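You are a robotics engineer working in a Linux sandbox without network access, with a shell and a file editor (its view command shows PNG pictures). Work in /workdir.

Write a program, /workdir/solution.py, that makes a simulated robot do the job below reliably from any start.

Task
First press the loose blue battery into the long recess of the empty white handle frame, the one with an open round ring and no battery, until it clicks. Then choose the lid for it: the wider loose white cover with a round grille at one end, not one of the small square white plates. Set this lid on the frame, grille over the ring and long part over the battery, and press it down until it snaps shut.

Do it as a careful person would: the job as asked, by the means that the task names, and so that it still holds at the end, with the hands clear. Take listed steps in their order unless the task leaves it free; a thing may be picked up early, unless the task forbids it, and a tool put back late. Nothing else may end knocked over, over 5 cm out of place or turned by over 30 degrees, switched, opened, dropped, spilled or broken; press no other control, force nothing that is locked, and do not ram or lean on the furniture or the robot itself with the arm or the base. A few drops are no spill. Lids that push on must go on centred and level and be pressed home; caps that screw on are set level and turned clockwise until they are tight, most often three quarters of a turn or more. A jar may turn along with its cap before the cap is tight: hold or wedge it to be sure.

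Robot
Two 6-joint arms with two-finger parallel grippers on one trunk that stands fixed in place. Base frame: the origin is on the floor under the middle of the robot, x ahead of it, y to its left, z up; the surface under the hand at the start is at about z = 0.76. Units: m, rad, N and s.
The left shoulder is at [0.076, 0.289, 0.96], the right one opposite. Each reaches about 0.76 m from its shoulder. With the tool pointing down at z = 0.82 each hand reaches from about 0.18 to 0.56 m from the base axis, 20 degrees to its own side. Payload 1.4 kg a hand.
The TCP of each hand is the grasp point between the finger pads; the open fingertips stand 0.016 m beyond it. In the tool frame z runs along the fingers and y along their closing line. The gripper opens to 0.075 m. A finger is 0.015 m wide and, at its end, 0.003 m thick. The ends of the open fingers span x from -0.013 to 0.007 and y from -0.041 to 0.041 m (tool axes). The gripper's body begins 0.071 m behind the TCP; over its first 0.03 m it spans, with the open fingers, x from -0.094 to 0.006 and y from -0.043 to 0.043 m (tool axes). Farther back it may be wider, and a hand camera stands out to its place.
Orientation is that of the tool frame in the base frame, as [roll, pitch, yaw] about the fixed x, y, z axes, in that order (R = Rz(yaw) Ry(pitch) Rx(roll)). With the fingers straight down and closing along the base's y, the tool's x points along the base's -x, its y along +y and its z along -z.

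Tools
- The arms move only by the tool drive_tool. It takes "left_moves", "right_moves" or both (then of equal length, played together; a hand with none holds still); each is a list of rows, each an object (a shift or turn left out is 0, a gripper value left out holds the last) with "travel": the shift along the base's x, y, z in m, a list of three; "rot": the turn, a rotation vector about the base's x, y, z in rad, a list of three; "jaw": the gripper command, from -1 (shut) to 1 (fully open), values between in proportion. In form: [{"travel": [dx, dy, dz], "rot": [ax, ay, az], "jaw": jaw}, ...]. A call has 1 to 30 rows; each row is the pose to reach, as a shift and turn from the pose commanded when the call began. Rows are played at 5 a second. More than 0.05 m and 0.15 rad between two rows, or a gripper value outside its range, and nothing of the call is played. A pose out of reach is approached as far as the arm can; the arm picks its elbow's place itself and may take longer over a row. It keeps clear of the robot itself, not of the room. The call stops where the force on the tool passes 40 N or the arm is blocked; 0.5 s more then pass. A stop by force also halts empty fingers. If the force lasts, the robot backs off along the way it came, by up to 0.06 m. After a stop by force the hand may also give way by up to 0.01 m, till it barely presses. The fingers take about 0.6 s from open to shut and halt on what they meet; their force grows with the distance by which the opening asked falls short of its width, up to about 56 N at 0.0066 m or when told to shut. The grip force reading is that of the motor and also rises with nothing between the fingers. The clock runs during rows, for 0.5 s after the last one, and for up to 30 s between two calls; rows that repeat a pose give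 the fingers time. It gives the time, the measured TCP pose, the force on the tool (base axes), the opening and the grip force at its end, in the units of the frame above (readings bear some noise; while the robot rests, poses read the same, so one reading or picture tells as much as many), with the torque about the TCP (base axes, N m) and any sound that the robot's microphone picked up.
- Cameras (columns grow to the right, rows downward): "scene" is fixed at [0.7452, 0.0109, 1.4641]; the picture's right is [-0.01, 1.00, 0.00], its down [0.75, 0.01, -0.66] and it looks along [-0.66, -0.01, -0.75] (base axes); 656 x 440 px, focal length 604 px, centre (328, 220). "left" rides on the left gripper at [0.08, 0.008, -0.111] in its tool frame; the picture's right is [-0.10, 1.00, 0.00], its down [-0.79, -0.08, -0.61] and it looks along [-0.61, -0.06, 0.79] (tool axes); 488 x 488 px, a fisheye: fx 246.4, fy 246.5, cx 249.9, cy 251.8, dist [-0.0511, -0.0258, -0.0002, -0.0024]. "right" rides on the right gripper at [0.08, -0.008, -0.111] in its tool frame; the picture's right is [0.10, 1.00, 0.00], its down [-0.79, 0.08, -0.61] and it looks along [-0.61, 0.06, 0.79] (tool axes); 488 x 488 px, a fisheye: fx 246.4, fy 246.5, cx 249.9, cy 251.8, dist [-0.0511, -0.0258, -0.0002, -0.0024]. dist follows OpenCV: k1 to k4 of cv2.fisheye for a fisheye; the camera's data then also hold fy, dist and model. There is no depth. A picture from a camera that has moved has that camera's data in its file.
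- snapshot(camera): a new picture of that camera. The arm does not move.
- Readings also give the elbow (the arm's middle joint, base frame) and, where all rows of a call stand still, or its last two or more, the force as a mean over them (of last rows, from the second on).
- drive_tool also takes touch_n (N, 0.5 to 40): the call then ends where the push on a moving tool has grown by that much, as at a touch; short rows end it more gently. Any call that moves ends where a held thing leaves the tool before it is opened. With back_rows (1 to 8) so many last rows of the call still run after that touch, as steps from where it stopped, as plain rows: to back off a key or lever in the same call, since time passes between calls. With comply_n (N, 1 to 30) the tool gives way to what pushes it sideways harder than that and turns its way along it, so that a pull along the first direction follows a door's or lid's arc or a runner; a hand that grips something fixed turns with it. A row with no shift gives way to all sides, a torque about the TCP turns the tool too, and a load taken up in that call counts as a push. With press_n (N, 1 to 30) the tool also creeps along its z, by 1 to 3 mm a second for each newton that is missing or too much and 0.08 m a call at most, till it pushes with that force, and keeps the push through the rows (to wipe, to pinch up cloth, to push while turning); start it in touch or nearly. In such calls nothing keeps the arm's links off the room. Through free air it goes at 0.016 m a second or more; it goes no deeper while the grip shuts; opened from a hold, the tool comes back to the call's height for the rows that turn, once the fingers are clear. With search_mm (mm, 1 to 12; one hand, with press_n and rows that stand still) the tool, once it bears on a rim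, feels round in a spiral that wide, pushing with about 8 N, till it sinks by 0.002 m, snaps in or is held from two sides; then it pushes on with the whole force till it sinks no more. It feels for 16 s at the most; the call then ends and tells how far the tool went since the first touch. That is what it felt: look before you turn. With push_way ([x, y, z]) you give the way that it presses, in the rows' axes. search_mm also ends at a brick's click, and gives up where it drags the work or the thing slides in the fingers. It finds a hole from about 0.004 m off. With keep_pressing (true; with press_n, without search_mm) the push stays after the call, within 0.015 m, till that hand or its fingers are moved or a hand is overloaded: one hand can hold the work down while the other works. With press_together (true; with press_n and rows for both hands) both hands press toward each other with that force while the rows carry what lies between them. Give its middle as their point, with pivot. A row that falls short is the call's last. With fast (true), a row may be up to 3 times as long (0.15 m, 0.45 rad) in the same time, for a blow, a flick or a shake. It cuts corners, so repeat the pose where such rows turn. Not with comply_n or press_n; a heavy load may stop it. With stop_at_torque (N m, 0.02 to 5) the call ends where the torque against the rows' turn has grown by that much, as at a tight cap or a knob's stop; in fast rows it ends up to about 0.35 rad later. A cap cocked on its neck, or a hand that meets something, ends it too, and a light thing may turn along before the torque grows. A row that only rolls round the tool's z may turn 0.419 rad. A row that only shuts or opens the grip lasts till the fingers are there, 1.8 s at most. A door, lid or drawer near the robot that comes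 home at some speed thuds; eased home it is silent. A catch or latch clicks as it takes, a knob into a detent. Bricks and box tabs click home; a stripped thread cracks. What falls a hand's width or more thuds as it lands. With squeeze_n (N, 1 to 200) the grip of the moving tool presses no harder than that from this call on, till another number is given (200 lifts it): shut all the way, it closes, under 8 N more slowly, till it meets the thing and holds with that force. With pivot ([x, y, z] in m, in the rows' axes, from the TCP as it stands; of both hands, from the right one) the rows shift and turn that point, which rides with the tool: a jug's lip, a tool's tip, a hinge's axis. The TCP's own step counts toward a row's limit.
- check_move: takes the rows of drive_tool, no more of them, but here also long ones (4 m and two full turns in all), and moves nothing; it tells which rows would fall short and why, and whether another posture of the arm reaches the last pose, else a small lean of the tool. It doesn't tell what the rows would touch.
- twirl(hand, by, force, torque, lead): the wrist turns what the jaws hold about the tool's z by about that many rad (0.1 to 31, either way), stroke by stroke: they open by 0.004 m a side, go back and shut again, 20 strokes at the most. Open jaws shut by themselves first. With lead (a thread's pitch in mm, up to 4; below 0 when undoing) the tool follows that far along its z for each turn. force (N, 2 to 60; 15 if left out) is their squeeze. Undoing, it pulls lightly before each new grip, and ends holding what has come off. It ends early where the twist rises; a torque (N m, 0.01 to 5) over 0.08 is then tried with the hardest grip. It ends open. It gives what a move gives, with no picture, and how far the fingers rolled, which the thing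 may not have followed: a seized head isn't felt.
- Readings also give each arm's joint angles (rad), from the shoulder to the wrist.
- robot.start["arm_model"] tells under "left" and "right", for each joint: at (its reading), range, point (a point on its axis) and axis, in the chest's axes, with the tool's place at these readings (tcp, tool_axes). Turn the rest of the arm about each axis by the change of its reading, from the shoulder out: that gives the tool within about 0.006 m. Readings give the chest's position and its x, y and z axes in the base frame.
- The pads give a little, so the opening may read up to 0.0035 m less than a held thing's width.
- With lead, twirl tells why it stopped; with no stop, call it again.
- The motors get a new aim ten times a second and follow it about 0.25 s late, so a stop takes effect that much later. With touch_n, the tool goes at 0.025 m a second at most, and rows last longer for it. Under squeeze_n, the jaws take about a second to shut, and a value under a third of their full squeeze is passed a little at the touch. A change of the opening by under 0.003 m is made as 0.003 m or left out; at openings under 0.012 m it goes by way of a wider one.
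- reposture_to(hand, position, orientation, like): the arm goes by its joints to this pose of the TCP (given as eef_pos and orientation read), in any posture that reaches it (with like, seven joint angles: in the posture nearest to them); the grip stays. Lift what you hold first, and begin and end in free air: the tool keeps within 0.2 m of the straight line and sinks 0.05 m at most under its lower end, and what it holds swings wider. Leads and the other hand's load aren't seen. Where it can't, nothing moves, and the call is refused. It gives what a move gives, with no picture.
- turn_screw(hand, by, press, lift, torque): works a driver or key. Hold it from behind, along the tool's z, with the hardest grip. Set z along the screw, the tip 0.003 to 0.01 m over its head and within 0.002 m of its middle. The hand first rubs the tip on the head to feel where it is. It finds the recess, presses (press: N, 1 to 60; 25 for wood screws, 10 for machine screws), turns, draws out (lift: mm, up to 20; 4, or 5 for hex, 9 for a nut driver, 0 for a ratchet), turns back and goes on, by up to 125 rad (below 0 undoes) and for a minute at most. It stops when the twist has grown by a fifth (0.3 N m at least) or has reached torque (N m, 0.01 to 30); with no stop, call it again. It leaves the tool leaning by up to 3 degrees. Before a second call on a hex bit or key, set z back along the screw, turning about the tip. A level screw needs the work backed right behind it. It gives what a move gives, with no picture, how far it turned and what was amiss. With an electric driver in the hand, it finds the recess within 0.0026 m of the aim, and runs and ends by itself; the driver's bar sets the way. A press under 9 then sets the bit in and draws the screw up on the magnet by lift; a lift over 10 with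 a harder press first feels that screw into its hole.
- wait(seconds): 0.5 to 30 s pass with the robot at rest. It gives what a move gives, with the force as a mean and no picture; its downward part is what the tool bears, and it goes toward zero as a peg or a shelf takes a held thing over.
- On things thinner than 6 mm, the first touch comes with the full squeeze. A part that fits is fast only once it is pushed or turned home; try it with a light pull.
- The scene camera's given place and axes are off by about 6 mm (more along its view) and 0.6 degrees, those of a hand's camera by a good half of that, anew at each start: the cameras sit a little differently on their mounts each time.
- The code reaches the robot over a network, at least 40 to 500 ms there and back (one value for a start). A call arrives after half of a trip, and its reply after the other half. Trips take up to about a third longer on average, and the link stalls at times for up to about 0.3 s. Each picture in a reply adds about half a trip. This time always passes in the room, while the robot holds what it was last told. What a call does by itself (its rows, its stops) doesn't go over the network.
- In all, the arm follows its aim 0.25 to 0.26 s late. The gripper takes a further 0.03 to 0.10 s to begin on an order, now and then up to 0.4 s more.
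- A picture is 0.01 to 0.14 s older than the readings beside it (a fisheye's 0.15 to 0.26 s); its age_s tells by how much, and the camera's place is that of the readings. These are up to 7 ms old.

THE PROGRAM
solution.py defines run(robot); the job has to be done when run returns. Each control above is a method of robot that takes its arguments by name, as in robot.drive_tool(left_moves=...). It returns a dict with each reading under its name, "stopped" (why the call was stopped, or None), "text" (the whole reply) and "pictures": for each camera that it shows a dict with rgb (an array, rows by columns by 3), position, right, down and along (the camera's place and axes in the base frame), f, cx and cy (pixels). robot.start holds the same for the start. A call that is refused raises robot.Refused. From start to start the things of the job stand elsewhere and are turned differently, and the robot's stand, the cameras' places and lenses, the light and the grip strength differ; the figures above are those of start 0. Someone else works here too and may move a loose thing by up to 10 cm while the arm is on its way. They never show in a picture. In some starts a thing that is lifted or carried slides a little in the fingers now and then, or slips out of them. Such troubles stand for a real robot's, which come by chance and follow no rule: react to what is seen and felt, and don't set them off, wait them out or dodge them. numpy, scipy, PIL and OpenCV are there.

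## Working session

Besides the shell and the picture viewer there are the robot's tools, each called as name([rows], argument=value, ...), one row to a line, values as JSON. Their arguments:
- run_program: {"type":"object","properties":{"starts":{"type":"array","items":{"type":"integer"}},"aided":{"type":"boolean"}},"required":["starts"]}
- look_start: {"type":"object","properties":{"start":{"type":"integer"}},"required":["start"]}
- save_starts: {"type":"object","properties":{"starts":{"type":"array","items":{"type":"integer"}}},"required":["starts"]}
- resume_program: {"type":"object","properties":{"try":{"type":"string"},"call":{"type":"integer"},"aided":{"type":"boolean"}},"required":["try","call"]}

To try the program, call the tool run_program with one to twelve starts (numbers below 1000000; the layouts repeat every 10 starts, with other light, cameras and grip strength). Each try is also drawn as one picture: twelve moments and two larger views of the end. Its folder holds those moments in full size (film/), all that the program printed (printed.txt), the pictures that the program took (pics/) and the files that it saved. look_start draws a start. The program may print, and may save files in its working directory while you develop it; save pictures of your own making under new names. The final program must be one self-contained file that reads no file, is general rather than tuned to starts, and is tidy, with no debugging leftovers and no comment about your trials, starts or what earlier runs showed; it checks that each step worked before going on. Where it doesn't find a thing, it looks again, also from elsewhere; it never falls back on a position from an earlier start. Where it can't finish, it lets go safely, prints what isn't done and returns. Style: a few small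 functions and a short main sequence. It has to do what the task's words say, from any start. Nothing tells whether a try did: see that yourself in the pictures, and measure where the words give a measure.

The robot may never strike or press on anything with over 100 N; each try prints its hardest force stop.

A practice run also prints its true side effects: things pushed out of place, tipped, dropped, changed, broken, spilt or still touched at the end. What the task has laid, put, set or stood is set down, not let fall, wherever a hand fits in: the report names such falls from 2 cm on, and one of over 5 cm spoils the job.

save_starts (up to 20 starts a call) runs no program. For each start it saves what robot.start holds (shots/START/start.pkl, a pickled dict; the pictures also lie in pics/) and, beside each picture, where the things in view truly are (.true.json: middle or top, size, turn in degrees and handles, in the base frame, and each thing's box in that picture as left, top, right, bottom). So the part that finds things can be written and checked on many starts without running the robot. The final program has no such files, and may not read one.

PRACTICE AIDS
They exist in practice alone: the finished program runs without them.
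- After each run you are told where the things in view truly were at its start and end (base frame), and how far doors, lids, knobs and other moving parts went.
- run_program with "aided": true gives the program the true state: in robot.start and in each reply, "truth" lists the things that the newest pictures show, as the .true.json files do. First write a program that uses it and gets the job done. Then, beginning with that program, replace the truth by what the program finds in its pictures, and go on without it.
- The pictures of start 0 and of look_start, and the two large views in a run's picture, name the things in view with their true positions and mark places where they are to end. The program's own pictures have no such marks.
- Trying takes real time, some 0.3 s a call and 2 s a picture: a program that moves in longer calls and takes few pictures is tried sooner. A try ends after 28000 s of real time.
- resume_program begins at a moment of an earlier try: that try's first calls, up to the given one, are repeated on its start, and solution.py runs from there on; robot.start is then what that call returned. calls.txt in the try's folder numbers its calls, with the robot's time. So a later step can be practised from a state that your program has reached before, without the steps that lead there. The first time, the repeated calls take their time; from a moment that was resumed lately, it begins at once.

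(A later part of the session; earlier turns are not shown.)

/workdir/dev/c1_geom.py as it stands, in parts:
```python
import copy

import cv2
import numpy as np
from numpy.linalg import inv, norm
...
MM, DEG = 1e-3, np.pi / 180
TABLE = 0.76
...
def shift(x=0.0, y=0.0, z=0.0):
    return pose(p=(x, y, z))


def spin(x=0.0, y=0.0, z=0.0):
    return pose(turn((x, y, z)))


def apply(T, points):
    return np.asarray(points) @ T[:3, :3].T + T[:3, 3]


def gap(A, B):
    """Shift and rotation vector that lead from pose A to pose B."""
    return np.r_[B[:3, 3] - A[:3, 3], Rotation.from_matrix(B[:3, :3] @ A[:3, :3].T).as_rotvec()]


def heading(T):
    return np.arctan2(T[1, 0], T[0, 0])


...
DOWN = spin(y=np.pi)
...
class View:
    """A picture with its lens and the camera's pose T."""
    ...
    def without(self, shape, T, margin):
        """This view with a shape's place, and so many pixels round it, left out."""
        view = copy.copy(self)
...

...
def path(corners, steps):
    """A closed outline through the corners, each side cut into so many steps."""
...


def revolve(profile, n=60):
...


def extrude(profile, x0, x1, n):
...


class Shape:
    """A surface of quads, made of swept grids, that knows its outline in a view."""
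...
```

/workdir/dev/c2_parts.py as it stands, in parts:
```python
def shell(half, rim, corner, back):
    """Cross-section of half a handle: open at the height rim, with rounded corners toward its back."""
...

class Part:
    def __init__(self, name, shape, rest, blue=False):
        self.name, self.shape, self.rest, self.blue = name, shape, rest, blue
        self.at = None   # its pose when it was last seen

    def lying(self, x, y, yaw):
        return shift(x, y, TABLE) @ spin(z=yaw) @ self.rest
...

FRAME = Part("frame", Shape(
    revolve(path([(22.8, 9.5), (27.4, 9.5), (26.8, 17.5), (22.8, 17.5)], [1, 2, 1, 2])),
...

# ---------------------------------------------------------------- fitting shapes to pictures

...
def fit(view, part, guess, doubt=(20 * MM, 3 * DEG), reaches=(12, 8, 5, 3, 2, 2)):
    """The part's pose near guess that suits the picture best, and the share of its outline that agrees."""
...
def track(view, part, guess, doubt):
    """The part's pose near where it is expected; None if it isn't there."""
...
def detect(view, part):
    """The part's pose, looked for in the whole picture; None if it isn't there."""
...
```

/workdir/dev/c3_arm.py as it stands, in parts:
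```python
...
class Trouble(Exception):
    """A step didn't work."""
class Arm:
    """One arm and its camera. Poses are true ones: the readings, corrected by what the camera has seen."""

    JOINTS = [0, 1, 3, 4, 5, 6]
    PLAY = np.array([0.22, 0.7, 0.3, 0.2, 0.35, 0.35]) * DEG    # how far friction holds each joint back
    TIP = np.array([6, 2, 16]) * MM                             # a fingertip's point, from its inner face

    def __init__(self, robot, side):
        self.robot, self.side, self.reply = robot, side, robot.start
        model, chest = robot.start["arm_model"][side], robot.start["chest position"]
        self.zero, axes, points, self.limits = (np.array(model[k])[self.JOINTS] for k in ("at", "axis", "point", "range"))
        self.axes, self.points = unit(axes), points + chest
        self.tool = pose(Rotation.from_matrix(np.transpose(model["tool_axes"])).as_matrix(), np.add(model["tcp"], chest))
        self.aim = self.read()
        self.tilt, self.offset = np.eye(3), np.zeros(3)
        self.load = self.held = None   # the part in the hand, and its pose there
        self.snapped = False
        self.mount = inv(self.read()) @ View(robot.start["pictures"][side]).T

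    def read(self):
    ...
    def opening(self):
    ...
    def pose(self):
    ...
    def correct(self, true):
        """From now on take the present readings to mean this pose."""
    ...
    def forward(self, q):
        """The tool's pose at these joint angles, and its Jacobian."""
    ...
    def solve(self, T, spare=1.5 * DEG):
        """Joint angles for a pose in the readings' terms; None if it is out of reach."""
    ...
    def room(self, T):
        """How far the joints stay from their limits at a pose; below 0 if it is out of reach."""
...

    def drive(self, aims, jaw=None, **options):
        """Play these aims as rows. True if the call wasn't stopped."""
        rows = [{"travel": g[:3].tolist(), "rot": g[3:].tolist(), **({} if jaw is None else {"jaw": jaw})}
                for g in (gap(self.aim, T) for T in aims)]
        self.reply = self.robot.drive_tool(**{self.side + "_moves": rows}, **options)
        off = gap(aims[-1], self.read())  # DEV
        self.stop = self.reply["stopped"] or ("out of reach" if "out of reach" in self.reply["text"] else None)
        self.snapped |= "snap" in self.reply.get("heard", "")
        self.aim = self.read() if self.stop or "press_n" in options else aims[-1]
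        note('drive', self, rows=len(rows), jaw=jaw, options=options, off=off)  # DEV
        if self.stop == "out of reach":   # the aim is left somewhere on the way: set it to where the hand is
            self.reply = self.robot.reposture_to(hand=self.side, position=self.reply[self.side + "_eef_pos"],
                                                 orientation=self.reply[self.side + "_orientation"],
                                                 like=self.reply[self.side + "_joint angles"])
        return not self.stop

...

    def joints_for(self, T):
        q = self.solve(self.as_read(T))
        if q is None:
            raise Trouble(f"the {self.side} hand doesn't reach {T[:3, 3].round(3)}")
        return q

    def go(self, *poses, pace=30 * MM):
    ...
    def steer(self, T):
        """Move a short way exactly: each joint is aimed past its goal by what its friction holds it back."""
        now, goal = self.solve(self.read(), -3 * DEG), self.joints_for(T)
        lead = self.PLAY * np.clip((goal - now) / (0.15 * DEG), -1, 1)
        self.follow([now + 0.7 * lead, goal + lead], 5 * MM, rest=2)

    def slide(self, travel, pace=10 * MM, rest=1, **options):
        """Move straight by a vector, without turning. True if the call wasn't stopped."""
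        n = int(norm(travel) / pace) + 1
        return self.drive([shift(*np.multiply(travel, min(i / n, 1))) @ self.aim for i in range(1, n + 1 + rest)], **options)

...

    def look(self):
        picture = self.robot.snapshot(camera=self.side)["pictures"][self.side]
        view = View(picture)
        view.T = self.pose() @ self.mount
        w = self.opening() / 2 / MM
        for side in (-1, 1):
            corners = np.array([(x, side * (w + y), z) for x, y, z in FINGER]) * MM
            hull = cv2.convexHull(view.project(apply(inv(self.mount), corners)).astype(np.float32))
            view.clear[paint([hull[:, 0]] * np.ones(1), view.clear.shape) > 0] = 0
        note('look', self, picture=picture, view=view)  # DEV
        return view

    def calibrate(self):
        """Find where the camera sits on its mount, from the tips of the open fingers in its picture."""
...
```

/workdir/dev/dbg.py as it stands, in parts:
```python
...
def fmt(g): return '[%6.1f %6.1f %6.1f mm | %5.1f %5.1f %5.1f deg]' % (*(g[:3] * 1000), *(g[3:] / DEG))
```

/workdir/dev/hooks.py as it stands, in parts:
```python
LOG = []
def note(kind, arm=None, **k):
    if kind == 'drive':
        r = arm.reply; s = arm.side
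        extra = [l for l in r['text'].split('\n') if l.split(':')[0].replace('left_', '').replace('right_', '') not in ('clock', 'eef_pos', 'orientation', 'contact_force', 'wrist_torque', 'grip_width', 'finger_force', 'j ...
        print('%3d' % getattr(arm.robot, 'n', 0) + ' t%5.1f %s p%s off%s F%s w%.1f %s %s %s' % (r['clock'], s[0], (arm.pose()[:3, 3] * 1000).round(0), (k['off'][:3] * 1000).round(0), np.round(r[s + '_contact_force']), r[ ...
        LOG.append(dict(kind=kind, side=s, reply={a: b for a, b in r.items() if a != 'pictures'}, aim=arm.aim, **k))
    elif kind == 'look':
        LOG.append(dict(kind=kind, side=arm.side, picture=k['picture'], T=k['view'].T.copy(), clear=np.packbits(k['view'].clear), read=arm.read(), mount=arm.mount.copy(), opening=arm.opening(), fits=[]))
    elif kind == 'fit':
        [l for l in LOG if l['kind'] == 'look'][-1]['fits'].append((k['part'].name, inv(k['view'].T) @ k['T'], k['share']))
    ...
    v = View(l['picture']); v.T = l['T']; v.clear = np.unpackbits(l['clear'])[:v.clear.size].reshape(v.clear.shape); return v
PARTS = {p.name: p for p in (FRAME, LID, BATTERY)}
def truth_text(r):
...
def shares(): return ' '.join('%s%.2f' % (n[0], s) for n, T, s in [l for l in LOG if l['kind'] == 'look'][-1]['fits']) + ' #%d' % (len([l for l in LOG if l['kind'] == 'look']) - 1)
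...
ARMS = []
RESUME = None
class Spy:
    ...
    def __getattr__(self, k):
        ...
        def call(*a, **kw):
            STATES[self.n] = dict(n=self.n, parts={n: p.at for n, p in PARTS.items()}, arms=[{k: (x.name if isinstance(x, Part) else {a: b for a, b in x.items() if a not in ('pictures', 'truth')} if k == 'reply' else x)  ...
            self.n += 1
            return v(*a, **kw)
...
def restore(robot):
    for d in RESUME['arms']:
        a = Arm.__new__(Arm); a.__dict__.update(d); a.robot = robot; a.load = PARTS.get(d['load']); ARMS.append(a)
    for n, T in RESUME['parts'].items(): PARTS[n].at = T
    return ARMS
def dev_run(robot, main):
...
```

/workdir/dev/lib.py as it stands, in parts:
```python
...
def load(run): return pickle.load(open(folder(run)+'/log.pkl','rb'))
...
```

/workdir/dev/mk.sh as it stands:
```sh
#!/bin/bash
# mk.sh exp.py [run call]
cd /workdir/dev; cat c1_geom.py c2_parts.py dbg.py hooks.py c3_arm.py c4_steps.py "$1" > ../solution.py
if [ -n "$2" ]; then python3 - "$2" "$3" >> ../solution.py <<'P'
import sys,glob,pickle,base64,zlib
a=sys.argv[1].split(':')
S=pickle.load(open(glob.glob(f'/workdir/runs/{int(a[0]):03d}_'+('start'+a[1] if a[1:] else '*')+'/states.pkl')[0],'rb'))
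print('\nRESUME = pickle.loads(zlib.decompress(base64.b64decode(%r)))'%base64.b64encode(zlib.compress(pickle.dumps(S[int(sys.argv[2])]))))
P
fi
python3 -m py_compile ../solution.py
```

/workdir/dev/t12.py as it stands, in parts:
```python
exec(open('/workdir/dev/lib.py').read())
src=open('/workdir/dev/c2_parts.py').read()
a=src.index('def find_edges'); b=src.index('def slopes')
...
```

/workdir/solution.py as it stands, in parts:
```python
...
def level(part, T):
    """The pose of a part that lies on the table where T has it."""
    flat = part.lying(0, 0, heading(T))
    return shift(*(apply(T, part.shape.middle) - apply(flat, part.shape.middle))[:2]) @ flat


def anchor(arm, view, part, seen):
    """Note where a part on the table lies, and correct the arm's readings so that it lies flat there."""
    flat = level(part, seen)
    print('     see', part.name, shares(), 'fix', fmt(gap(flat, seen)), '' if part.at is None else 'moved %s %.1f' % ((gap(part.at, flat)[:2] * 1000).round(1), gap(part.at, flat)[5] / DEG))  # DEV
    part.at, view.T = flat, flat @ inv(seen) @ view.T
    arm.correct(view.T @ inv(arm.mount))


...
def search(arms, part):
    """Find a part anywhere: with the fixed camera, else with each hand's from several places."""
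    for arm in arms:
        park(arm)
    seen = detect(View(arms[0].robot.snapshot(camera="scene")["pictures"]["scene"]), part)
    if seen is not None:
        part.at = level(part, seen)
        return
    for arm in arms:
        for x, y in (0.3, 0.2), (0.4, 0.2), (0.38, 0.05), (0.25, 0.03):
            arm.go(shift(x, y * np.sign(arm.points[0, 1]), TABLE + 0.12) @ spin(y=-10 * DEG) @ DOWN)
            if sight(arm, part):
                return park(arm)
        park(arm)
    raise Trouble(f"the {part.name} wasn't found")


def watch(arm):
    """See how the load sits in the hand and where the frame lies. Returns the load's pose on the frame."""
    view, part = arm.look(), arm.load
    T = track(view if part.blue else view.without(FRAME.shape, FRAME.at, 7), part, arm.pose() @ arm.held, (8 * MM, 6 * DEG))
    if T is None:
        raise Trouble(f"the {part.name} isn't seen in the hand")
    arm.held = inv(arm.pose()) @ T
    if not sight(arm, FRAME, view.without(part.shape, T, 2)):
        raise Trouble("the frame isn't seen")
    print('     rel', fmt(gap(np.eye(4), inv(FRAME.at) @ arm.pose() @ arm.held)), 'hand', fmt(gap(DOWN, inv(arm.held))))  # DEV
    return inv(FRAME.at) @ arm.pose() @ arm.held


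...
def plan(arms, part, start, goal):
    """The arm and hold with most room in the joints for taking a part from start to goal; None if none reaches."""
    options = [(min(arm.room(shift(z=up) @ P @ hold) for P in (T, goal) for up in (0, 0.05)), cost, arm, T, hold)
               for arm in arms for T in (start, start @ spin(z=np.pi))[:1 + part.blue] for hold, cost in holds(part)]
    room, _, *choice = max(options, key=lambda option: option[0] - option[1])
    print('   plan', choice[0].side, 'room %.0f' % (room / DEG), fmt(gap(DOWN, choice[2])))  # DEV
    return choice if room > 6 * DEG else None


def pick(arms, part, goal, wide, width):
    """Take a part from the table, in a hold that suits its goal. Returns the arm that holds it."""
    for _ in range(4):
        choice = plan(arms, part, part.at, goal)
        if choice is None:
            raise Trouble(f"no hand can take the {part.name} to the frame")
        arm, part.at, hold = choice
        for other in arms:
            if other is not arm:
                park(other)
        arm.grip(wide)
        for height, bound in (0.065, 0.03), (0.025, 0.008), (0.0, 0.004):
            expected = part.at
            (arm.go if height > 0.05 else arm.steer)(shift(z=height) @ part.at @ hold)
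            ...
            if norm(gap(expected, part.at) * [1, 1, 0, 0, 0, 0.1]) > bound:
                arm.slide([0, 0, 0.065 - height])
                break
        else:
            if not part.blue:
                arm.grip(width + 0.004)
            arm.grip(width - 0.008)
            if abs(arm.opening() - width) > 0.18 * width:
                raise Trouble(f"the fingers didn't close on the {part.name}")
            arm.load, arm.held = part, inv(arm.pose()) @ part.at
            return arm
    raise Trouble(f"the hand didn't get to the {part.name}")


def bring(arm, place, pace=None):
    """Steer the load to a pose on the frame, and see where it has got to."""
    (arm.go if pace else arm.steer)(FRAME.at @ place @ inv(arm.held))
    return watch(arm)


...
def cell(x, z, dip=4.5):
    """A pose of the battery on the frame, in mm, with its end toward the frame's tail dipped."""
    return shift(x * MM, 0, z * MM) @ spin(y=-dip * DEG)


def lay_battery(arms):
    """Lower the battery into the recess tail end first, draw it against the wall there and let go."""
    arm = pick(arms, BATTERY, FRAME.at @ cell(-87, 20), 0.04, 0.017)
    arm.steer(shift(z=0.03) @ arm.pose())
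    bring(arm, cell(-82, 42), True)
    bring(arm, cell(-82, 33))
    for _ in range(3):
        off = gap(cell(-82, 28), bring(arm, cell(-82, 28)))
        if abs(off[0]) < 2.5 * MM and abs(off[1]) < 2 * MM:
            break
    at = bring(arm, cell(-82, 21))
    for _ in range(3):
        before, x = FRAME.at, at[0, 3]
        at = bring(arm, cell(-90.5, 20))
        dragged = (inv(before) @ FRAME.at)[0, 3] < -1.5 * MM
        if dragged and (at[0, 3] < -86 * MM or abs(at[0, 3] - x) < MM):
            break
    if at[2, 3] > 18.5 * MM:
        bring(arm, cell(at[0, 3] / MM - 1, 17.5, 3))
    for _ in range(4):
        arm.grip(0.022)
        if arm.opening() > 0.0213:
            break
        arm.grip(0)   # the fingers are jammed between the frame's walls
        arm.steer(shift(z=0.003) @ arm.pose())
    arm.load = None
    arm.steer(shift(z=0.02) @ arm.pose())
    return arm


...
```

```bash
cd /workdir; mkdir -p dev/old; cp dev/c?_*.py dev/hooks.py dev/old/; python3 - <<'P'
import re
s=open('dev/c2_parts.py').read()
a=s.index('FRAME = Part('); b=s.index('# ---------------------------------------------------------------- fitting')
s=s[:a]+'''# The frame's and the lid's origins lie on the ring's axis, and x points from the handle's tail to the ring.
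SEAM = 13.6   # the height at which the lid meets the frame
FRAME_GRIDS = (revolve(path([(22.8, 9.5), (27.4, 9.5), (26.8, 17.5), (22.8, 17.5)], [1, 2, 1, 2])),
               extrude(shell(17.5, SEAM, (8.2, 11.5), 0), -130, -23, 40))
LID_GRIDS = (revolve(path([(0.1, 0), (29.7, 0), (30.3, 34.3), (29.1, 35.3), (0.1, 35.3)], [1, 12, 1, 1, 1])),
             extrude(shell(17.8, 0, (10, 10), 14), -127, -22, 40),
             extrude(path([(-10.8, 10), (10.8, 10), (10.8, 14), (-10.8, 14)], [8, 1, 8, 1]), -131, -125, 2))
FRAME = Part("frame", Shape(*FRAME_GRIDS), np.eye(4))
LID = Part("lid", Shape(*LID_GRIDS), shift(z=13 * MM) @ spin(y=-6 * DEG))
FAN = Part("covered frame", Shape(*FRAME_GRIDS, *(grid + [0, 0, SEAM] for grid in LID_GRIDS)), np.eye(4))
BATTERY = Part("battery", Shape(
    extrude(revolve(np.array([[9.2, 0]]), 32)[:-1, 0, :2], -33.5, 33.5, 26), bare_ends=True), shift(z=9 * MM), blue=True)


'''+s[b:]
s=s.replace("        self.at = None   # its pose when it was last seen\n","        self.at = None      # its pose when it was last seen\n        self.home = None    # where it lay when it was first taken\n")
open('dev/c2_parts.py','w').write(s)

s=open('dev/c3_arm.py').read()
s=s.replace("""    TIP = np.array([6, 2, 16]) * MM                             # a fingertip's point, from its inner face
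""","""    TIP = np.array([6, 2, 16]) * MM                             # a fingertip's point, from its inner face
    snapped = False                                             # whether a snap has been heard
""").replace("        self.snapped = False\n","")
a=s.index('    def drive('); b=s.index('    def joints_for')
s=s[:a]+'''    def call(self, control, **arguments):
        reply = getattr(self.robot, control)(**arguments)
        Arm.snapped |= "snap" in reply.get("heard", "")
        return reply

    def rows(self, aims, **more):
        return {self.side + "_moves": [{"travel": g[:3].tolist(), "rot": g[3:].tolist(), **more}
                                       for g in (gap(self.aim, T) for T in aims)]}

    def drive(self, aims, jaw={}, **options):
        """Play these aims as rows."""
        self.reply = self.call("drive_tool", **self.rows(aims, **jaw), **options)
        stop = self.reply["stopped"] or ("out of reach" if "out of reach" in self.reply["text"] else None)
        off = gap(aims[-1], self.read())  # DEV
        self.aim = self.read() if stop else aims[-1]
        note('drive', self, rows=len(aims), jaw=jaw, options=options, off=off)  # DEV
        if stop:   # the aim is left somewhere on the way: set it to where the hand is
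            with suppress(self.robot.Refused):
                self.call("reposture_to", hand=self.side, position=self.reply[self.side + "_eef_pos"],
                          orientation=self.reply[self.side + "_orientation"], like=self.reply[self.side + "_joint angles"])
            raise Trouble(f"the {self.side} arm was stopped: {stop}")

    def way(self, stations, pace, swing):
        """Aims that lead through these joint positions, the tool on straight lines between them."""
        q, aims = self.solve(self.aim, -3 * DEG), []
        if q is None:
            q = np.array(self.reply[self.side + "_joint angles"])[self.JOINTS]
        for goal in stations:
            (A, J), B, change = self.forward(q), self.forward(goal)[0], goal - q
            n = int(max(norm(gap(A, B)[:3]) / pace, 1.2 * abs(change).max() / swing, norm(J[3:] @ change) / swing)) + 1
            aims += [pose(self.forward(q + change * s)[0][:3, :3], A[:3, 3] + (B - A)[:3, 3] * s) for s in np.arange(1, n + 1) / n]
            q = goal
        return aims

    def follow(self, stations, pace, rest):
        aims = self.way(stations, pace, 0.12)
        aims += aims[-1:] * rest
        for i in range(0, len(aims), 22):
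            self.drive(aims[i:i + 22])

    def can(self, poses):
        """Whether the hand gets through these poses without meeting the robot's body."""
        aims = self.way([self.joints_for(T) for T in poses], 1.0, 0.8)
        return "fall short" not in self.robot.check_move(**self.rows(aims[-30:]))["text"]

'''+s[b:]
s=s.replace("5 * MM, rest=2)","5 * MM, rest=2)")
a=s.index('    def slide('); b=s.index('    def look(')
s=s[:a]+'''    def slide(self, travel, pace=10 * MM, rest=1):
        """Move the aim straight by a vector."""
        n = int(norm(travel) / pace) + 1
        self.drive([shift(*np.multiply(travel, min(i / n, 1))) @ self.aim for i in range(1, n + 1 + rest)])

    def grip(self, width, force=200):
        self.drive([self.aim] * 4, {"jaw": float(np.clip(width / 0.0375 - 1, -1, 1))}, squeeze_n=force)

'''+s[b:]
s=s.replace('picture = self.robot.snapshot(camera=self.side)','picture = self.call("snapshot", camera=self.side)')
open('dev/c3_arm.py','w').write(s)
s=open('dev/c1_geom.py').read()
s=s.replace("import copy\n","import copy\nfrom collections import namedtuple\nfrom contextlib import suppress\n")
open('dev/c1_geom.py','w').write(s)
s=open('dev/hooks.py').read()
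s=s.replace("(FRAME, LID, BATTERY)}","(FRAME, LID, BATTERY, FAN)}").replace("parts={n: p.at for n, p in PARTS.items()}","snapped=Arm.snapped, parts={n: (p.at, p.home) for n, p in PARTS.items()}").replace("for n, T in RESUME['parts'].items(): PARTS[n].at = T","for n, T in RESUME['parts'].items(): PARTS[n].at, PARTS[n].home = T\n    Arm.snapped = RESUME['snapped']")
s=s.replace("k['options'] or '', ","'', ")
open('dev/hooks.py','w').write(s)
P
cat > dev/c4_steps.py <<'P'


# ---------------------------------------------------------------- finding the parts

def level(part, T):
    """The pose of a part that lies on the table where T has it."""
    flat = part.lying(0, 0, heading(T))
    return shift(*(apply(T, part.shape.middle) - apply(flat, part.shape.middle))[:2]) @ flat


def sight(arm, part, view=None):
    """Find a part on the table with a hand's camera, and correct the arm's readings so that it lies flat there."""
    view = view or arm.look()
    doubt = (15 * MM, (0.5 if part.blue else 2) * DEG)
    seen = None if part.at is None else track(view, part, part.at, doubt)
    if seen is None:
        seen = detect(view, part)
        if seen is None:
            raise Trouble(f"the {part.name} isn't seen")
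        seen = fit(view, part, level(part, seen), doubt)[0] if part.blue else seen
    print('     see', part.name, shares(), 'fix', fmt(gap(level(part, seen), seen)), '' if part.at is None else 'moved %s %.1f' % ((gap(part.at, level(part, seen))[:2] * 1000).round(1), gap(part.at, level(part, seen))[5] / DEG))  # DEV
    part.at = level(part, seen)
    arm.correct(part.at @ inv(seen) @ view.T @ inv(arm.mount))


def park(arm):
    """Take a hand up and out to its own side."""
    place = shift(0.27, 0.36 * np.sign(arm.points[0, 1]), TABLE + 0.19) @ DOWN
    if norm(gap(arm.aim, place)[:3]) > 0.04:
        up = shift(z=max(TABLE + 0.11 - arm.pose()[2, 3], 0)) @ arm.pose()
        arm.go(*[up] * int(arm.room(up) > 0), place, pace=40 * MM)


def scout(arms, part):
    """Look for a part with each hand's camera from several places."""
    for arm in arms:
        for x, y in (0.3, 0.2), (0.42, 0.24), (0.42, 0.06), (0.27, 0.03), (0.3, 0.38):
            arm.go(shift(x, y * np.sign(arm.points[0, 1]), TABLE + 0.12) @ spin(y=-15 * DEG) @ DOWN)
            with suppress(Trouble):
                sight(arm, part)
                return park(arm)
        park(arm)
    raise Trouble(f"the {part.name} wasn't found")


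def overview(arms):
    for arm in arms:
        park(arm)
    return View(arms[0].call("snapshot", camera="scene")["pictures"]["scene"])


def find(arms, *parts):
    """Find parts anywhere: with the fixed camera, else with the hands'."""
    view = overview(arms)
    for part in parts:
        seen = detect(view, part)
        print('   find', part.name, detect.log[-3:], None if seen is None else level(part, seen)[:2, 3].round(3)); detect.log.clear()  # DEV
        part.at = None if seen is None else level(part, seen)
        if seen is None:
            scout(arms, part)


def watch(arm):
    """See how the load sits in the hand and where the frame lies. Returns the load's pose on the frame."""
    view, part = arm.look(), arm.load
    T = track(view if part.blue else view.without(FRAME.shape, FRAME.at, 7), part, arm.pose() @ arm.held, (8 * MM, 6 * DEG))
    if T is None:
        raise Trouble(f"the {part.name} isn't seen in the hand")
    arm.held = inv(arm.pose()) @ T
    sight(arm, FRAME, view.without(part.shape, T, 2))
    print('     rel', fmt(gap(np.eye(4), inv(FRAME.at) @ arm.pose() @ arm.held)), 'hand', fmt(gap(DOWN, inv(arm.held))))  # DEV
    return inv(FRAME.at) @ arm.pose() @ arm.held


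# ---------------------------------------------------------------- picking up and putting down

Hold = namedtuple("Hold", "pose wide width force cost")


def hold(x, z, yaw, wide, width, force, lean=0, aside=0, cost=0):
    """A hand's pose on a part, its opening before and in the grip, and how poor a choice it is (mm, degrees, N)."""
    T = shift(x * MM, 0, z * MM) @ spin(z=yaw * DEG) @ spin(y=-lean * DEG) @ DOWN @ shift(aside * MM, 0, -12.5 * MM)
    return Hold(T, wide * MM, width * MM, force, (cost + 0.4 * abs(lean)) * DEG)


BY_SIDES = [hold(-75, 8, yaw, 60, 35, 25, lean) for yaw in (0, 180) for lean in (0, 12)]
HOLDS = {
    BATTERY: [hold(0, 0, 180, 40, 17, 200, lean) for lean in (0, 8, 16, -8)],
    LID: [hold(0, 22.5, yaw, 75, 59, 20, lean, cost=0.3 * abs(abs(yaw) - 90))
          for yaw in (90, -90, 135, -135, 45, -45) for lean in (0, 8, 16)],
    FRAME: BY_SIDES + [hold(-38, 11, yaw, 52, 32, 15, aside=4, cost=10) for yaw in (90, -90)],
    FAN: BY_SIDES + [hold(0, 36, yaw, 75, 59, 25, cost=10) for yaw in range(0, 360, 30)]}
BY_TAIL = hold(-112, 8, 180, 60, 35, 40)


def plan(arms, part, *routes):
    """The arm, hold and route with most room in the joints for moving a part; None if none will do."""
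    options = [(arm, grip, route, [T @ grip.pose for T in (shift(z=0.05) @ route[0], *route, shift(z=0.04) @ route[-1])])
               for arm in arms for grip in HOLDS[part] for route in routes]
    rooms = [min(map(arm.room, poses)) for arm, _, _, poses in options]
    for i in np.argsort([grip.cost - room for (_, grip, _, _), room in zip(options, rooms)], kind="stable"):
        arm, grip, route, poses = options[i]
        if rooms[i] > 7 * DEG and arm.can([shift(z=-8 * MM) @ T for T in poses]):
            print('   plan', part.name, arm.side, 'room %.0f' % (rooms[i] / DEG), fmt(gap(DOWN, grip.pose)))  # DEV
            return arm, grip, route


def pick(arm, part, grip):
    """Come down on a part in stages, following it if it isn't where it was, and grip it."""
    arm.grip(grip.wide)
    for _ in range(4):
        for height, bound in (0.065, 0.03), (0.028, 0.008), (0.0, 0.004):
            expected = part.at
            (arm.go if height > 0.05 else arm.steer)(shift(z=height) @ part.at @ grip.pose)
            sight(arm, part)
            if norm(gap(expected, part.at) * [1, 1, 0, 0, 0, 0.05]) > bound:
                arm.slide([0, 0, 0.065 - height])
                break
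        else:
            arm.grip(0, grip.force)
            if abs(arm.opening() - grip.width) > 0.18 * grip.width:
                raise Trouble(f"the fingers didn't close on the {part.name}")
            arm.load, arm.held, arm.wide = part, inv(arm.pose()) @ part.at, grip.wide
            return
    raise Trouble(f"the hand didn't get to the {part.name}")


def carry(arm, *poses, pace=20 * MM):
    """Take the load through these poses."""
    width = arm.opening()
    arm.go(*(T @ inv(arm.held) for T in poses), pace=pace)
    if arm.opening() < 0.6 * width:
        raise Trouble(f"the {arm.load.name} slipped out")


def put(arm, T):
    """Set the load down at a pose on the table, let go and rise."""
    carry(arm, shift(z=0.012) @ T)
    arm.steer(shift(z=-0.003) @ T @ inv(arm.held))
    release(arm)


def release(arm):
    arm.load = None
    arm.grip(arm.wide)
    arm.go(shift(z=0.045) @ arm.pose())


def bring(arm, place):
    """Steer the load to a pose on the frame, and see where it has got to."""
    arm.steer(FRAME.at @ place @ inv(arm.held))
    return watch(arm)


# ---------------------------------------------------------------- the work place

def placed(middle, yaw):
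    """The frame's pose with its middle at a place on the table."""
    return FRAME.lying(*middle[:2], yaw) @ shift(-FRAME.shape.middle[0])


def middle(T):
    return apply(T, FRAME.shape.middle)[:2]


def near(A, B, distance, angle):
    return norm(middle(A) - middle(B)) < distance and abs(gap(A, B)[5]) < angle * DEG


BENCH = placed((0.35, 0), np.pi)   # ring toward the robot: both hands reach all of the frame here


def free_bench(*parts):
    """The bench, shifted aside as far as these parts are in the way."""
    others = np.concatenate([apply(part.at, part.shape.quads[:, 0])[:, :2] for part in parts])
    benches = [shift(x, y) @ BENCH for x in (0, -0.03) for y in (0, 0.02, -0.02, 0.04, -0.04)]
    return max(benches, key=lambda T: min(norm(others - middle(T), axis=1).min(), 0.1))


def move(arms, part, goal, bench):
    """Take the frame to a pose just above the table. It is turned on the bench, in two goes if need be."""
    for _ in range(3):
        start, yaw = part.at, heading(part.at)
        halfway = placed(middle(bench), yaw + gap(start, goal)[5] / 2)
        routes = ([start, placed(middle(bench), yaw), placed(middle(bench), heading(end)), end] for end in (goal, halfway))
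        choice = next(filter(None, (plan(arms, part, route) for route in routes)), None)
        if choice is None:
            raise Trouble(f"no hand can move the {part.name}")
        arm, grip, route = choice
        pick(arm, part, grip)
        FRAME.home = part.at if FRAME.home is None else FRAME.home
        carry(arm, *(shift(z=0.016) @ T for T in (part.at, *route[1:-1])))
        put(arm, route[-1])
        find(arms, part)
        if near(part.at, goal, 0.025, 14):
            return
    raise Trouble(f"the {part.name} didn't get to its place")


def to_bench(arms, *others):
    if not near(FRAME.at, BENCH, 0.06, 20):
        bench = free_bench(*others)
        move(arms, FRAME, bench, bench)


# ---------------------------------------------------------------- the battery

def cell(x, z, dip=4.5):
    """A pose of the battery on the frame, in mm, with its end toward the frame's tail dipped."""
    return shift(x * MM, 0, z * MM) @ spin(y=-dip * DEG)


def take(arms, part, place, lift):
    """Pick a part up and bring it to a pose above the frame. Returns the arm that holds it."""
    starts = (part.at, part.at @ spin(z=np.pi))[:1 + part.blue]
    choice = plan(arms, part, *([start, FRAME.at @ place] for start in starts))
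    if choice is None:
        raise Trouble(f"no hand can take the {part.name} to the frame")
    arm, grip, (part.at, _) = choice
    if part.blue and norm(apply(inv(FRAME.at), part.at[:3, 3])[:2] * [1, 3] + [0.085, 0]) < 0.04:
        grip = grip._replace(wide=0.022)   # it lies between the frame's walls
    pick(arm, part, grip)
    arm.steer(shift(z=lift) @ arm.pose())
    carry(arm, FRAME.at @ place, pace=30 * MM)
    watch(arm)
    return arm


def lay_battery(arm):
    """Lower the battery into the recess tail end first, draw it against the wall there and let go."""
    bring(arm, cell(-82, 33))
    for _ in range(3):
        off = gap(cell(-82, 28), bring(arm, cell(-82, 28)))
        if abs(off[0]) < 2.5 * MM and abs(off[1]) < 2 * MM:
            break
    at = bring(arm, cell(-82, 21))
    for _ in range(3):
        before, x = FRAME.at, at[0, 3]
        at = bring(arm, cell(-90.5, 20))
        dragged = (inv(before) @ FRAME.at)[0, 3] < -1.5 * MM
        if dragged and (at[0, 3] < -86 * MM or abs(at[0, 3] - x) < MM):
            break
    if at[2, 3] > 18.5 * MM:
        bring(arm, cell(at[0, 3] / MM - 1, 17.5, 3))
    for _ in range(4):
        arm.grip(0.022)
        if arm.opening() > 0.0213:
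            break
        arm.grip(0)   # the fingers are jammed between the frame's walls
        arm.steer(shift(z=0.003) @ arm.pose())
    arm.load = None
    arm.steer(shift(z=0.02) @ arm.pose())


def press_battery(arm):
    """Press on the battery's middle with the fingertips, harder and harder till it clicks."""
    arm.grip(0.010)
    hand = pose((inv(FRAME.at) @ arm.pose())[:3, :3]) @ shift(-0.003, 0, -0.016)
    for height in 33, 27:
        arm.steer(FRAME.at @ cell(-87, height, 0) @ hand)
        sight(arm, FRAME)
    arm.steer(FRAME.at @ cell(-87, 20, 0) @ hand)
    for _ in range(10):
        if not Arm.snapped:
            arm.slide([0, 0, -0.006], pace=4 * MM, rest=2)
    arm.slide([0, 0, -0.008], pace=4 * MM, rest=2)
    arm.go(shift(z=0.04) @ arm.pose())


def fit_battery(arms):
    find(arms, FRAME, BATTERY, LID)
    to_bench(arms, BATTERY, LID)
    arm = take(arms, BATTERY, cell(-82, 42), 0.03)
    lay_battery(arm)
    press_battery(arm)
    if not Arm.snapped:
        raise Trouble("the battery didn't click")


# ---------------------------------------------------------------- the lid

def over(x, z, dip=0):
    """A pose of the lid on the frame, in mm from its seat, with the grille's end dipped."""
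    return shift(x * MM, 0, (SEAM + z) * MM) @ spin(y=dip * DEG)


def lay_lid(arm):
    """Lower the lid a little beyond the ring, draw it back till its rim has the ring, and let go."""
    bring(arm, over(12, 26, 2))
    for _ in range(3):
        off = gap(over(12, 22, 2), bring(arm, over(12, 22, 2)))
        if abs(off[0]) < 2.5 * MM and abs(off[1]) < 2 * MM:
            break
    bring(arm, over(12, 13, 2))
    for place in over(5, 10, 2), over(4, 4, 2), over(-4, 4, 2), over(-3, 0, 0):
        arm.steer(FRAME.at @ place @ inv(arm.held))
    release(arm)


def pinch_lid(holder, pincher):
    """Lift the covered frame by its tail, lean it toward the other hand, and press the lid home between its fingers."""
    pick(holder, FAN, BY_TAIL)
    raised = shift(z=0.042) @ BENCH
    leaning = raised @ shift(z=SEAM * MM) @ spin(x=45 * DEG) @ shift(z=-SEAM * MM)
    pincher.grip(0.06)
    carry(holder, shift(z=0.03) @ FAN.at, raised, leaning)
    across = shift(-0.046, 0, SEAM * MM) @ spin(x=-90 * DEG) @ spin(z=np.pi) @ DOWN
    T = holder.pose() @ holder.held
    pincher.go(T @ across @ shift(z=-0.09), T @ across @ shift(z=-0.045))
    seen, share = fit(pincher.look(), FAN, T, (10 * MM, 5 * DEG)); note('fit', view=View(LOG[-1]['picture']), part=FAN, T=View(LOG[-1]['picture']).T @ inv(LOG[-1]['T']) @ seen, share=share); print('     side', share, fmt(gap(np.eye(4), inv(T) @ seen)))  # DEV
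    pincher.go(T @ across @ shift(z=-0.003), pace=15 * MM)
    seen, share = fit(pincher.look(), FAN, T, (10 * MM, 5 * DEG)); note('fit', view=View(LOG[-1]['picture']), part=FAN, T=View(LOG[-1]['picture']).T @ inv(LOG[-1]['T']) @ seen, share=share); print('     side', share, fmt(gap(np.eye(4), inv(T) @ seen)))  # DEV
    pincher.grip(0)
    if not Arm.snapped:
        holder.grip(0.04)
        holder.grip(0, BY_TAIL.force)
    pincher.grip(0.06)
    pincher.go(pincher.pose() @ shift(z=-0.09))
    park(pincher)
    carry(holder, shift(z=0.03) @ BENCH)
    put(holder, BENCH)


def fit_lid(arms):
    find(arms, FRAME, LID)
    to_bench(arms, LID)
    lay_lid(take(arms, LID, over(12, 32, 2), 0.036))
    find(arms, FAN)
    pinch_lid(*arms)
    if not Arm.snapped:
        raise Trouble("the lid didn't snap")


def put_back(arms):
    find(arms, FAN)
    if not near(FAN.at, FRAME.home, 0.025, 14):
        move(arms, FAN, FRAME.home, BENCH)
P
cat > dev/m1.py <<'P'


def run(robot):
    dev_run(robot, main)

def main(robot):
    arms = ARMS; arms += [Arm(robot, 'left'), Arm(robot, 'right')]
    print([a.calibrate() for a in arms])
    find(arms, FRAME); first = FRAME.at
    fit_battery(arms); print('BATTERY OK')
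    Arm.snapped = False
    fit_lid(arms); print('LID OK')
    FRAME.home = first if FRAME.home is None else FRAME.home
    put_back(arms); print('BACK OK')
P
bash dev/mk.sh m1.py
```

```text
(no output)
```

run_program(starts=[22], aided=true)

```text
start 22: the program ran to its end; ended at 15 s after 13 calls; force stops 0; side effects: none; picture: runs/048_start22/film.png
truly, at the start (base frame, m): handle frame middle [0.217, -0.07, 0.771], turned 9.0 degrees; rear shell middle [0.387, -0.15, 0.779], turned 90.0 degrees; battery cell middle [0.335, 0.22, 0.769], turned 90.0 degrees; screw tray middle [0.619, 0.078, 0.773], turned 94.0 degrees; screw tray middle [0.638, 0.165, 0.773], turned 96.0 degrees; fan rotor middle [0.588, -0.372, 0.793], turned to 0.0 degrees (shut 0.0, open 360.0); motor housing middle [0.588, -0.372, 0.773], turned -135.0 degrees; driver bit middle [0.623, 0.365, 0.778], turned to 0.0 degrees (shut 0.0, open 360.0)
truly, at the end (base frame, m): handle frame middle [0.217, -0.07, 0.771], turned 9.0 degrees; rear shell middle [0.387, -0.15, 0.779], turned 90.0 degrees; battery cell middle [0.335, 0.22, 0.769], turned 90.0 degrees; vane wheel middle [0.438, 0.52, 0.783], turned to 0.0 degrees (shut 0.0, open 360.0); air speed tester middle [0.496, 0.558, 0.778], turned 90.0 degrees; cell charger plug middle [0.438, 0.71, 0.83], turned 90.0 degrees; screw tray middle [0.619, 0.078, 0.773], turned 94.0 degrees; screw tray middle [0.638, 0.165, 0.773], turned 96.0 degrees
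truly, parts that move: fan rotor turns from 0 (shut) to 360 (open) degrees: 0 at the start, 0 to 0 on the way, 0 at the end; driver bit turns from 0 (shut) to 360 (open) degrees: 0 at the start, 0 to 0 on the way, 0 at the end; vane wheel turns from 0 (shut) to 360 (open) degrees: 0 at the start, 0 to 0 on the way, 0 at the end
Traceback (most recent call last):
  File "solution.py", line 699, in pick
    sight(arm, part)
    ~~~~~^^^^^^^^^^^
  File "solution.py", line 603, in sight
    raise Trouble(f"the {part.name} isn't seen")
<run_path>.Trouble: the frame isn't seen
Traceback (most recent call last):
```

```bash
cd /workdir; ls; ls dev; wc -l dev/*.py; cat runs/048_start22/out.txt | head -80
```

```text
__pycache__
dev
pics
runs
shots
solution.py
start0
a.npy
base.py
c1_geom.py
c2_parts.py
c3_arm.py
c4_steps.py
crop.py
dbg.py
e1.py
e10.py
e11.py
e12.py
e13.py
e14.py
e15.py
e16.py
e17.py
e18.py
e19.py
e2.py
e20.py
e21.py
e22.py
e22a.py
e22b.py
e23.py
e24.py
e25.py
e26.py
e27.py
e28.py
e29.py
e3.py
e30.py
e31.py
e32.py
e4.py
e5.py
e6.py
e7.py
e8.py
e9.py
frame_fit.pkl
hooks.py
kin.py
lib.py
lid_fit.pkl
m1.py
mk.sh
models.py
old
plot.py
rep.sh
show.py
t1.py
t10.py
t11.py
t12.py
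t13.py
t2.py
t3.py
t4.py
t5.py
t6.py
t7.py
t8.py
t9.py
vis.py
x.py
    43 dev/base.py
   173 dev/c1_geom.py
   141 dev/c2_parts.py
   186 dev/c3_arm.py
   337 dev/c4_steps.py
     6 dev/crop.py
    26 dev/dbg.py
    12 dev/e1.py
    27 dev/e10.py
    23 dev/e11.py
    16 dev/e12.py
    22 dev/e13.py
    13 dev/e14.py
    22 dev/e15.py
    20 dev/e16.py
    14 dev/e17.py
    23 dev/e18.py
    22 dev/e19.py
    31 dev/e2.py
    26 dev/e20.py
    15 dev/e21.py
    44 dev/e22.py
    45 dev/e22a.py
    45 dev/e22b.py
    24 dev/e23.py
    20 dev/e24.py
    29 dev/e25.py
    14 dev/e26.py
    28 dev/e27.py
    20 dev/e28.py
    20 dev/e29.py
    17 dev/e3.py
    20 dev/e30.py
    20 dev/e31.py
    26 dev/e32.py
    45 dev/e4.py
    46 dev/e5.py
    58 dev/e6.py
    18 dev/e7.py
    60 dev/e8.py
    28 dev/e9.py
    58 dev/hooks.py
    19 dev/kin.py
     6 dev/lib.py
    14 dev/m1.py
    48 dev/models.py
    13 dev/plot.py
     8 dev/show.py
    17 dev/t1.py
    20 dev/t10.py
    10 dev/t11.py
    14 dev/t12.py
    25 dev/t13.py
    20 dev/t2.py
    18 dev/t3.py
    24 dev/t4.py
    22 dev/t5.py
    30 dev/t6.py
    38 dev/t7.py
    15 dev/t8.py
    14 dev/t9.py
   164 dev/vis.py
    21 dev/x.py
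  2443 total
[True, True]
  3 t  2.9 l p[271. 359. 951.] off[ 1. -1.  1.] F[3. 0. 2.] w75.0   F[209. -19.] 99 
  4 t  5.8 r p[ 271. -361.  950.] off[ 1. -1.  0.] F[ 2. -0. -1.] w75.0   F[209. -19.] 99 
   find frame [(np.float64(1.0), np.float64(0.71)), (np.float64(0.48), np.float64(0.3)), (np.float64(0.09), np.float64(0.49))] [ 0.209 -0.025]
   find frame [(np.float64(1.0), np.float64(0.71)), (np.float64(0.48), np.float64(0.31)), (np.float64(0.09), np.float64(0.49))] [ 0.209 -0.025]
   find battery [(np.float64(0.99), np.float64(0.98)), (np.float64(0.98), np.float64(0.98))] [0.329 0.218]
   find lid [(np.float64(1.0), np.float64(0.83)), (np.float64(0.63), np.float64(0.14)), (np.float64(0.31), np.float64(-0.01))] [ 0.337 -0.156]
   plan frame right room 25 [ -38.0    4.0   23.5 mm |   0.0   0.0 -90.0 deg]
 10 t 10.6 r p[ 271. -361.  950.] off[ 1. -1. -0.] F[3. 0. 1.] w51.9   F[209. -19.] 99 
 11 t 13.8 r p[210. -66. 849.] off[-2. -3.  1.] F[-2. -3.  0.] w51.9   F[209. -19.] 99 
Traceback (most recent call last):
  File "solution.py", line 391, in dev_run
    try: main(robot)
         ~~~~^^^^^^^
  File "solution.py", line 931, in main
    fit_battery(arms); print('BATTERY OK')
    ~~~~~~~~~~~^^^^^^
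  File "solution.py", line 856, in fit_battery
    to_bench(arms, BATTERY, LID)
    ~~~~~~~~^^^^^^^^^^^^^^^^^^^^
  File "solution.py", line 787, in to_bench
    move(arms, FRAME, bench, bench)
    ~~~~^^^^^^^^^^^^^^^^^^^^^^^^^^^
  File "solution.py", line 774, in move
    pick(arm, part, grip)
    ~~~~^^^^^^^^^^^^^^^^^
  File "solution.py", line 699, in pick
    sight(arm, part)
    ~~~~~^^^^^^^^^^^
  File "solution.py", line 603, in sight
    raise Trouble(f"the {part.name} isn't seen")
<run_path>.Trouble: the frame isn't seen
```

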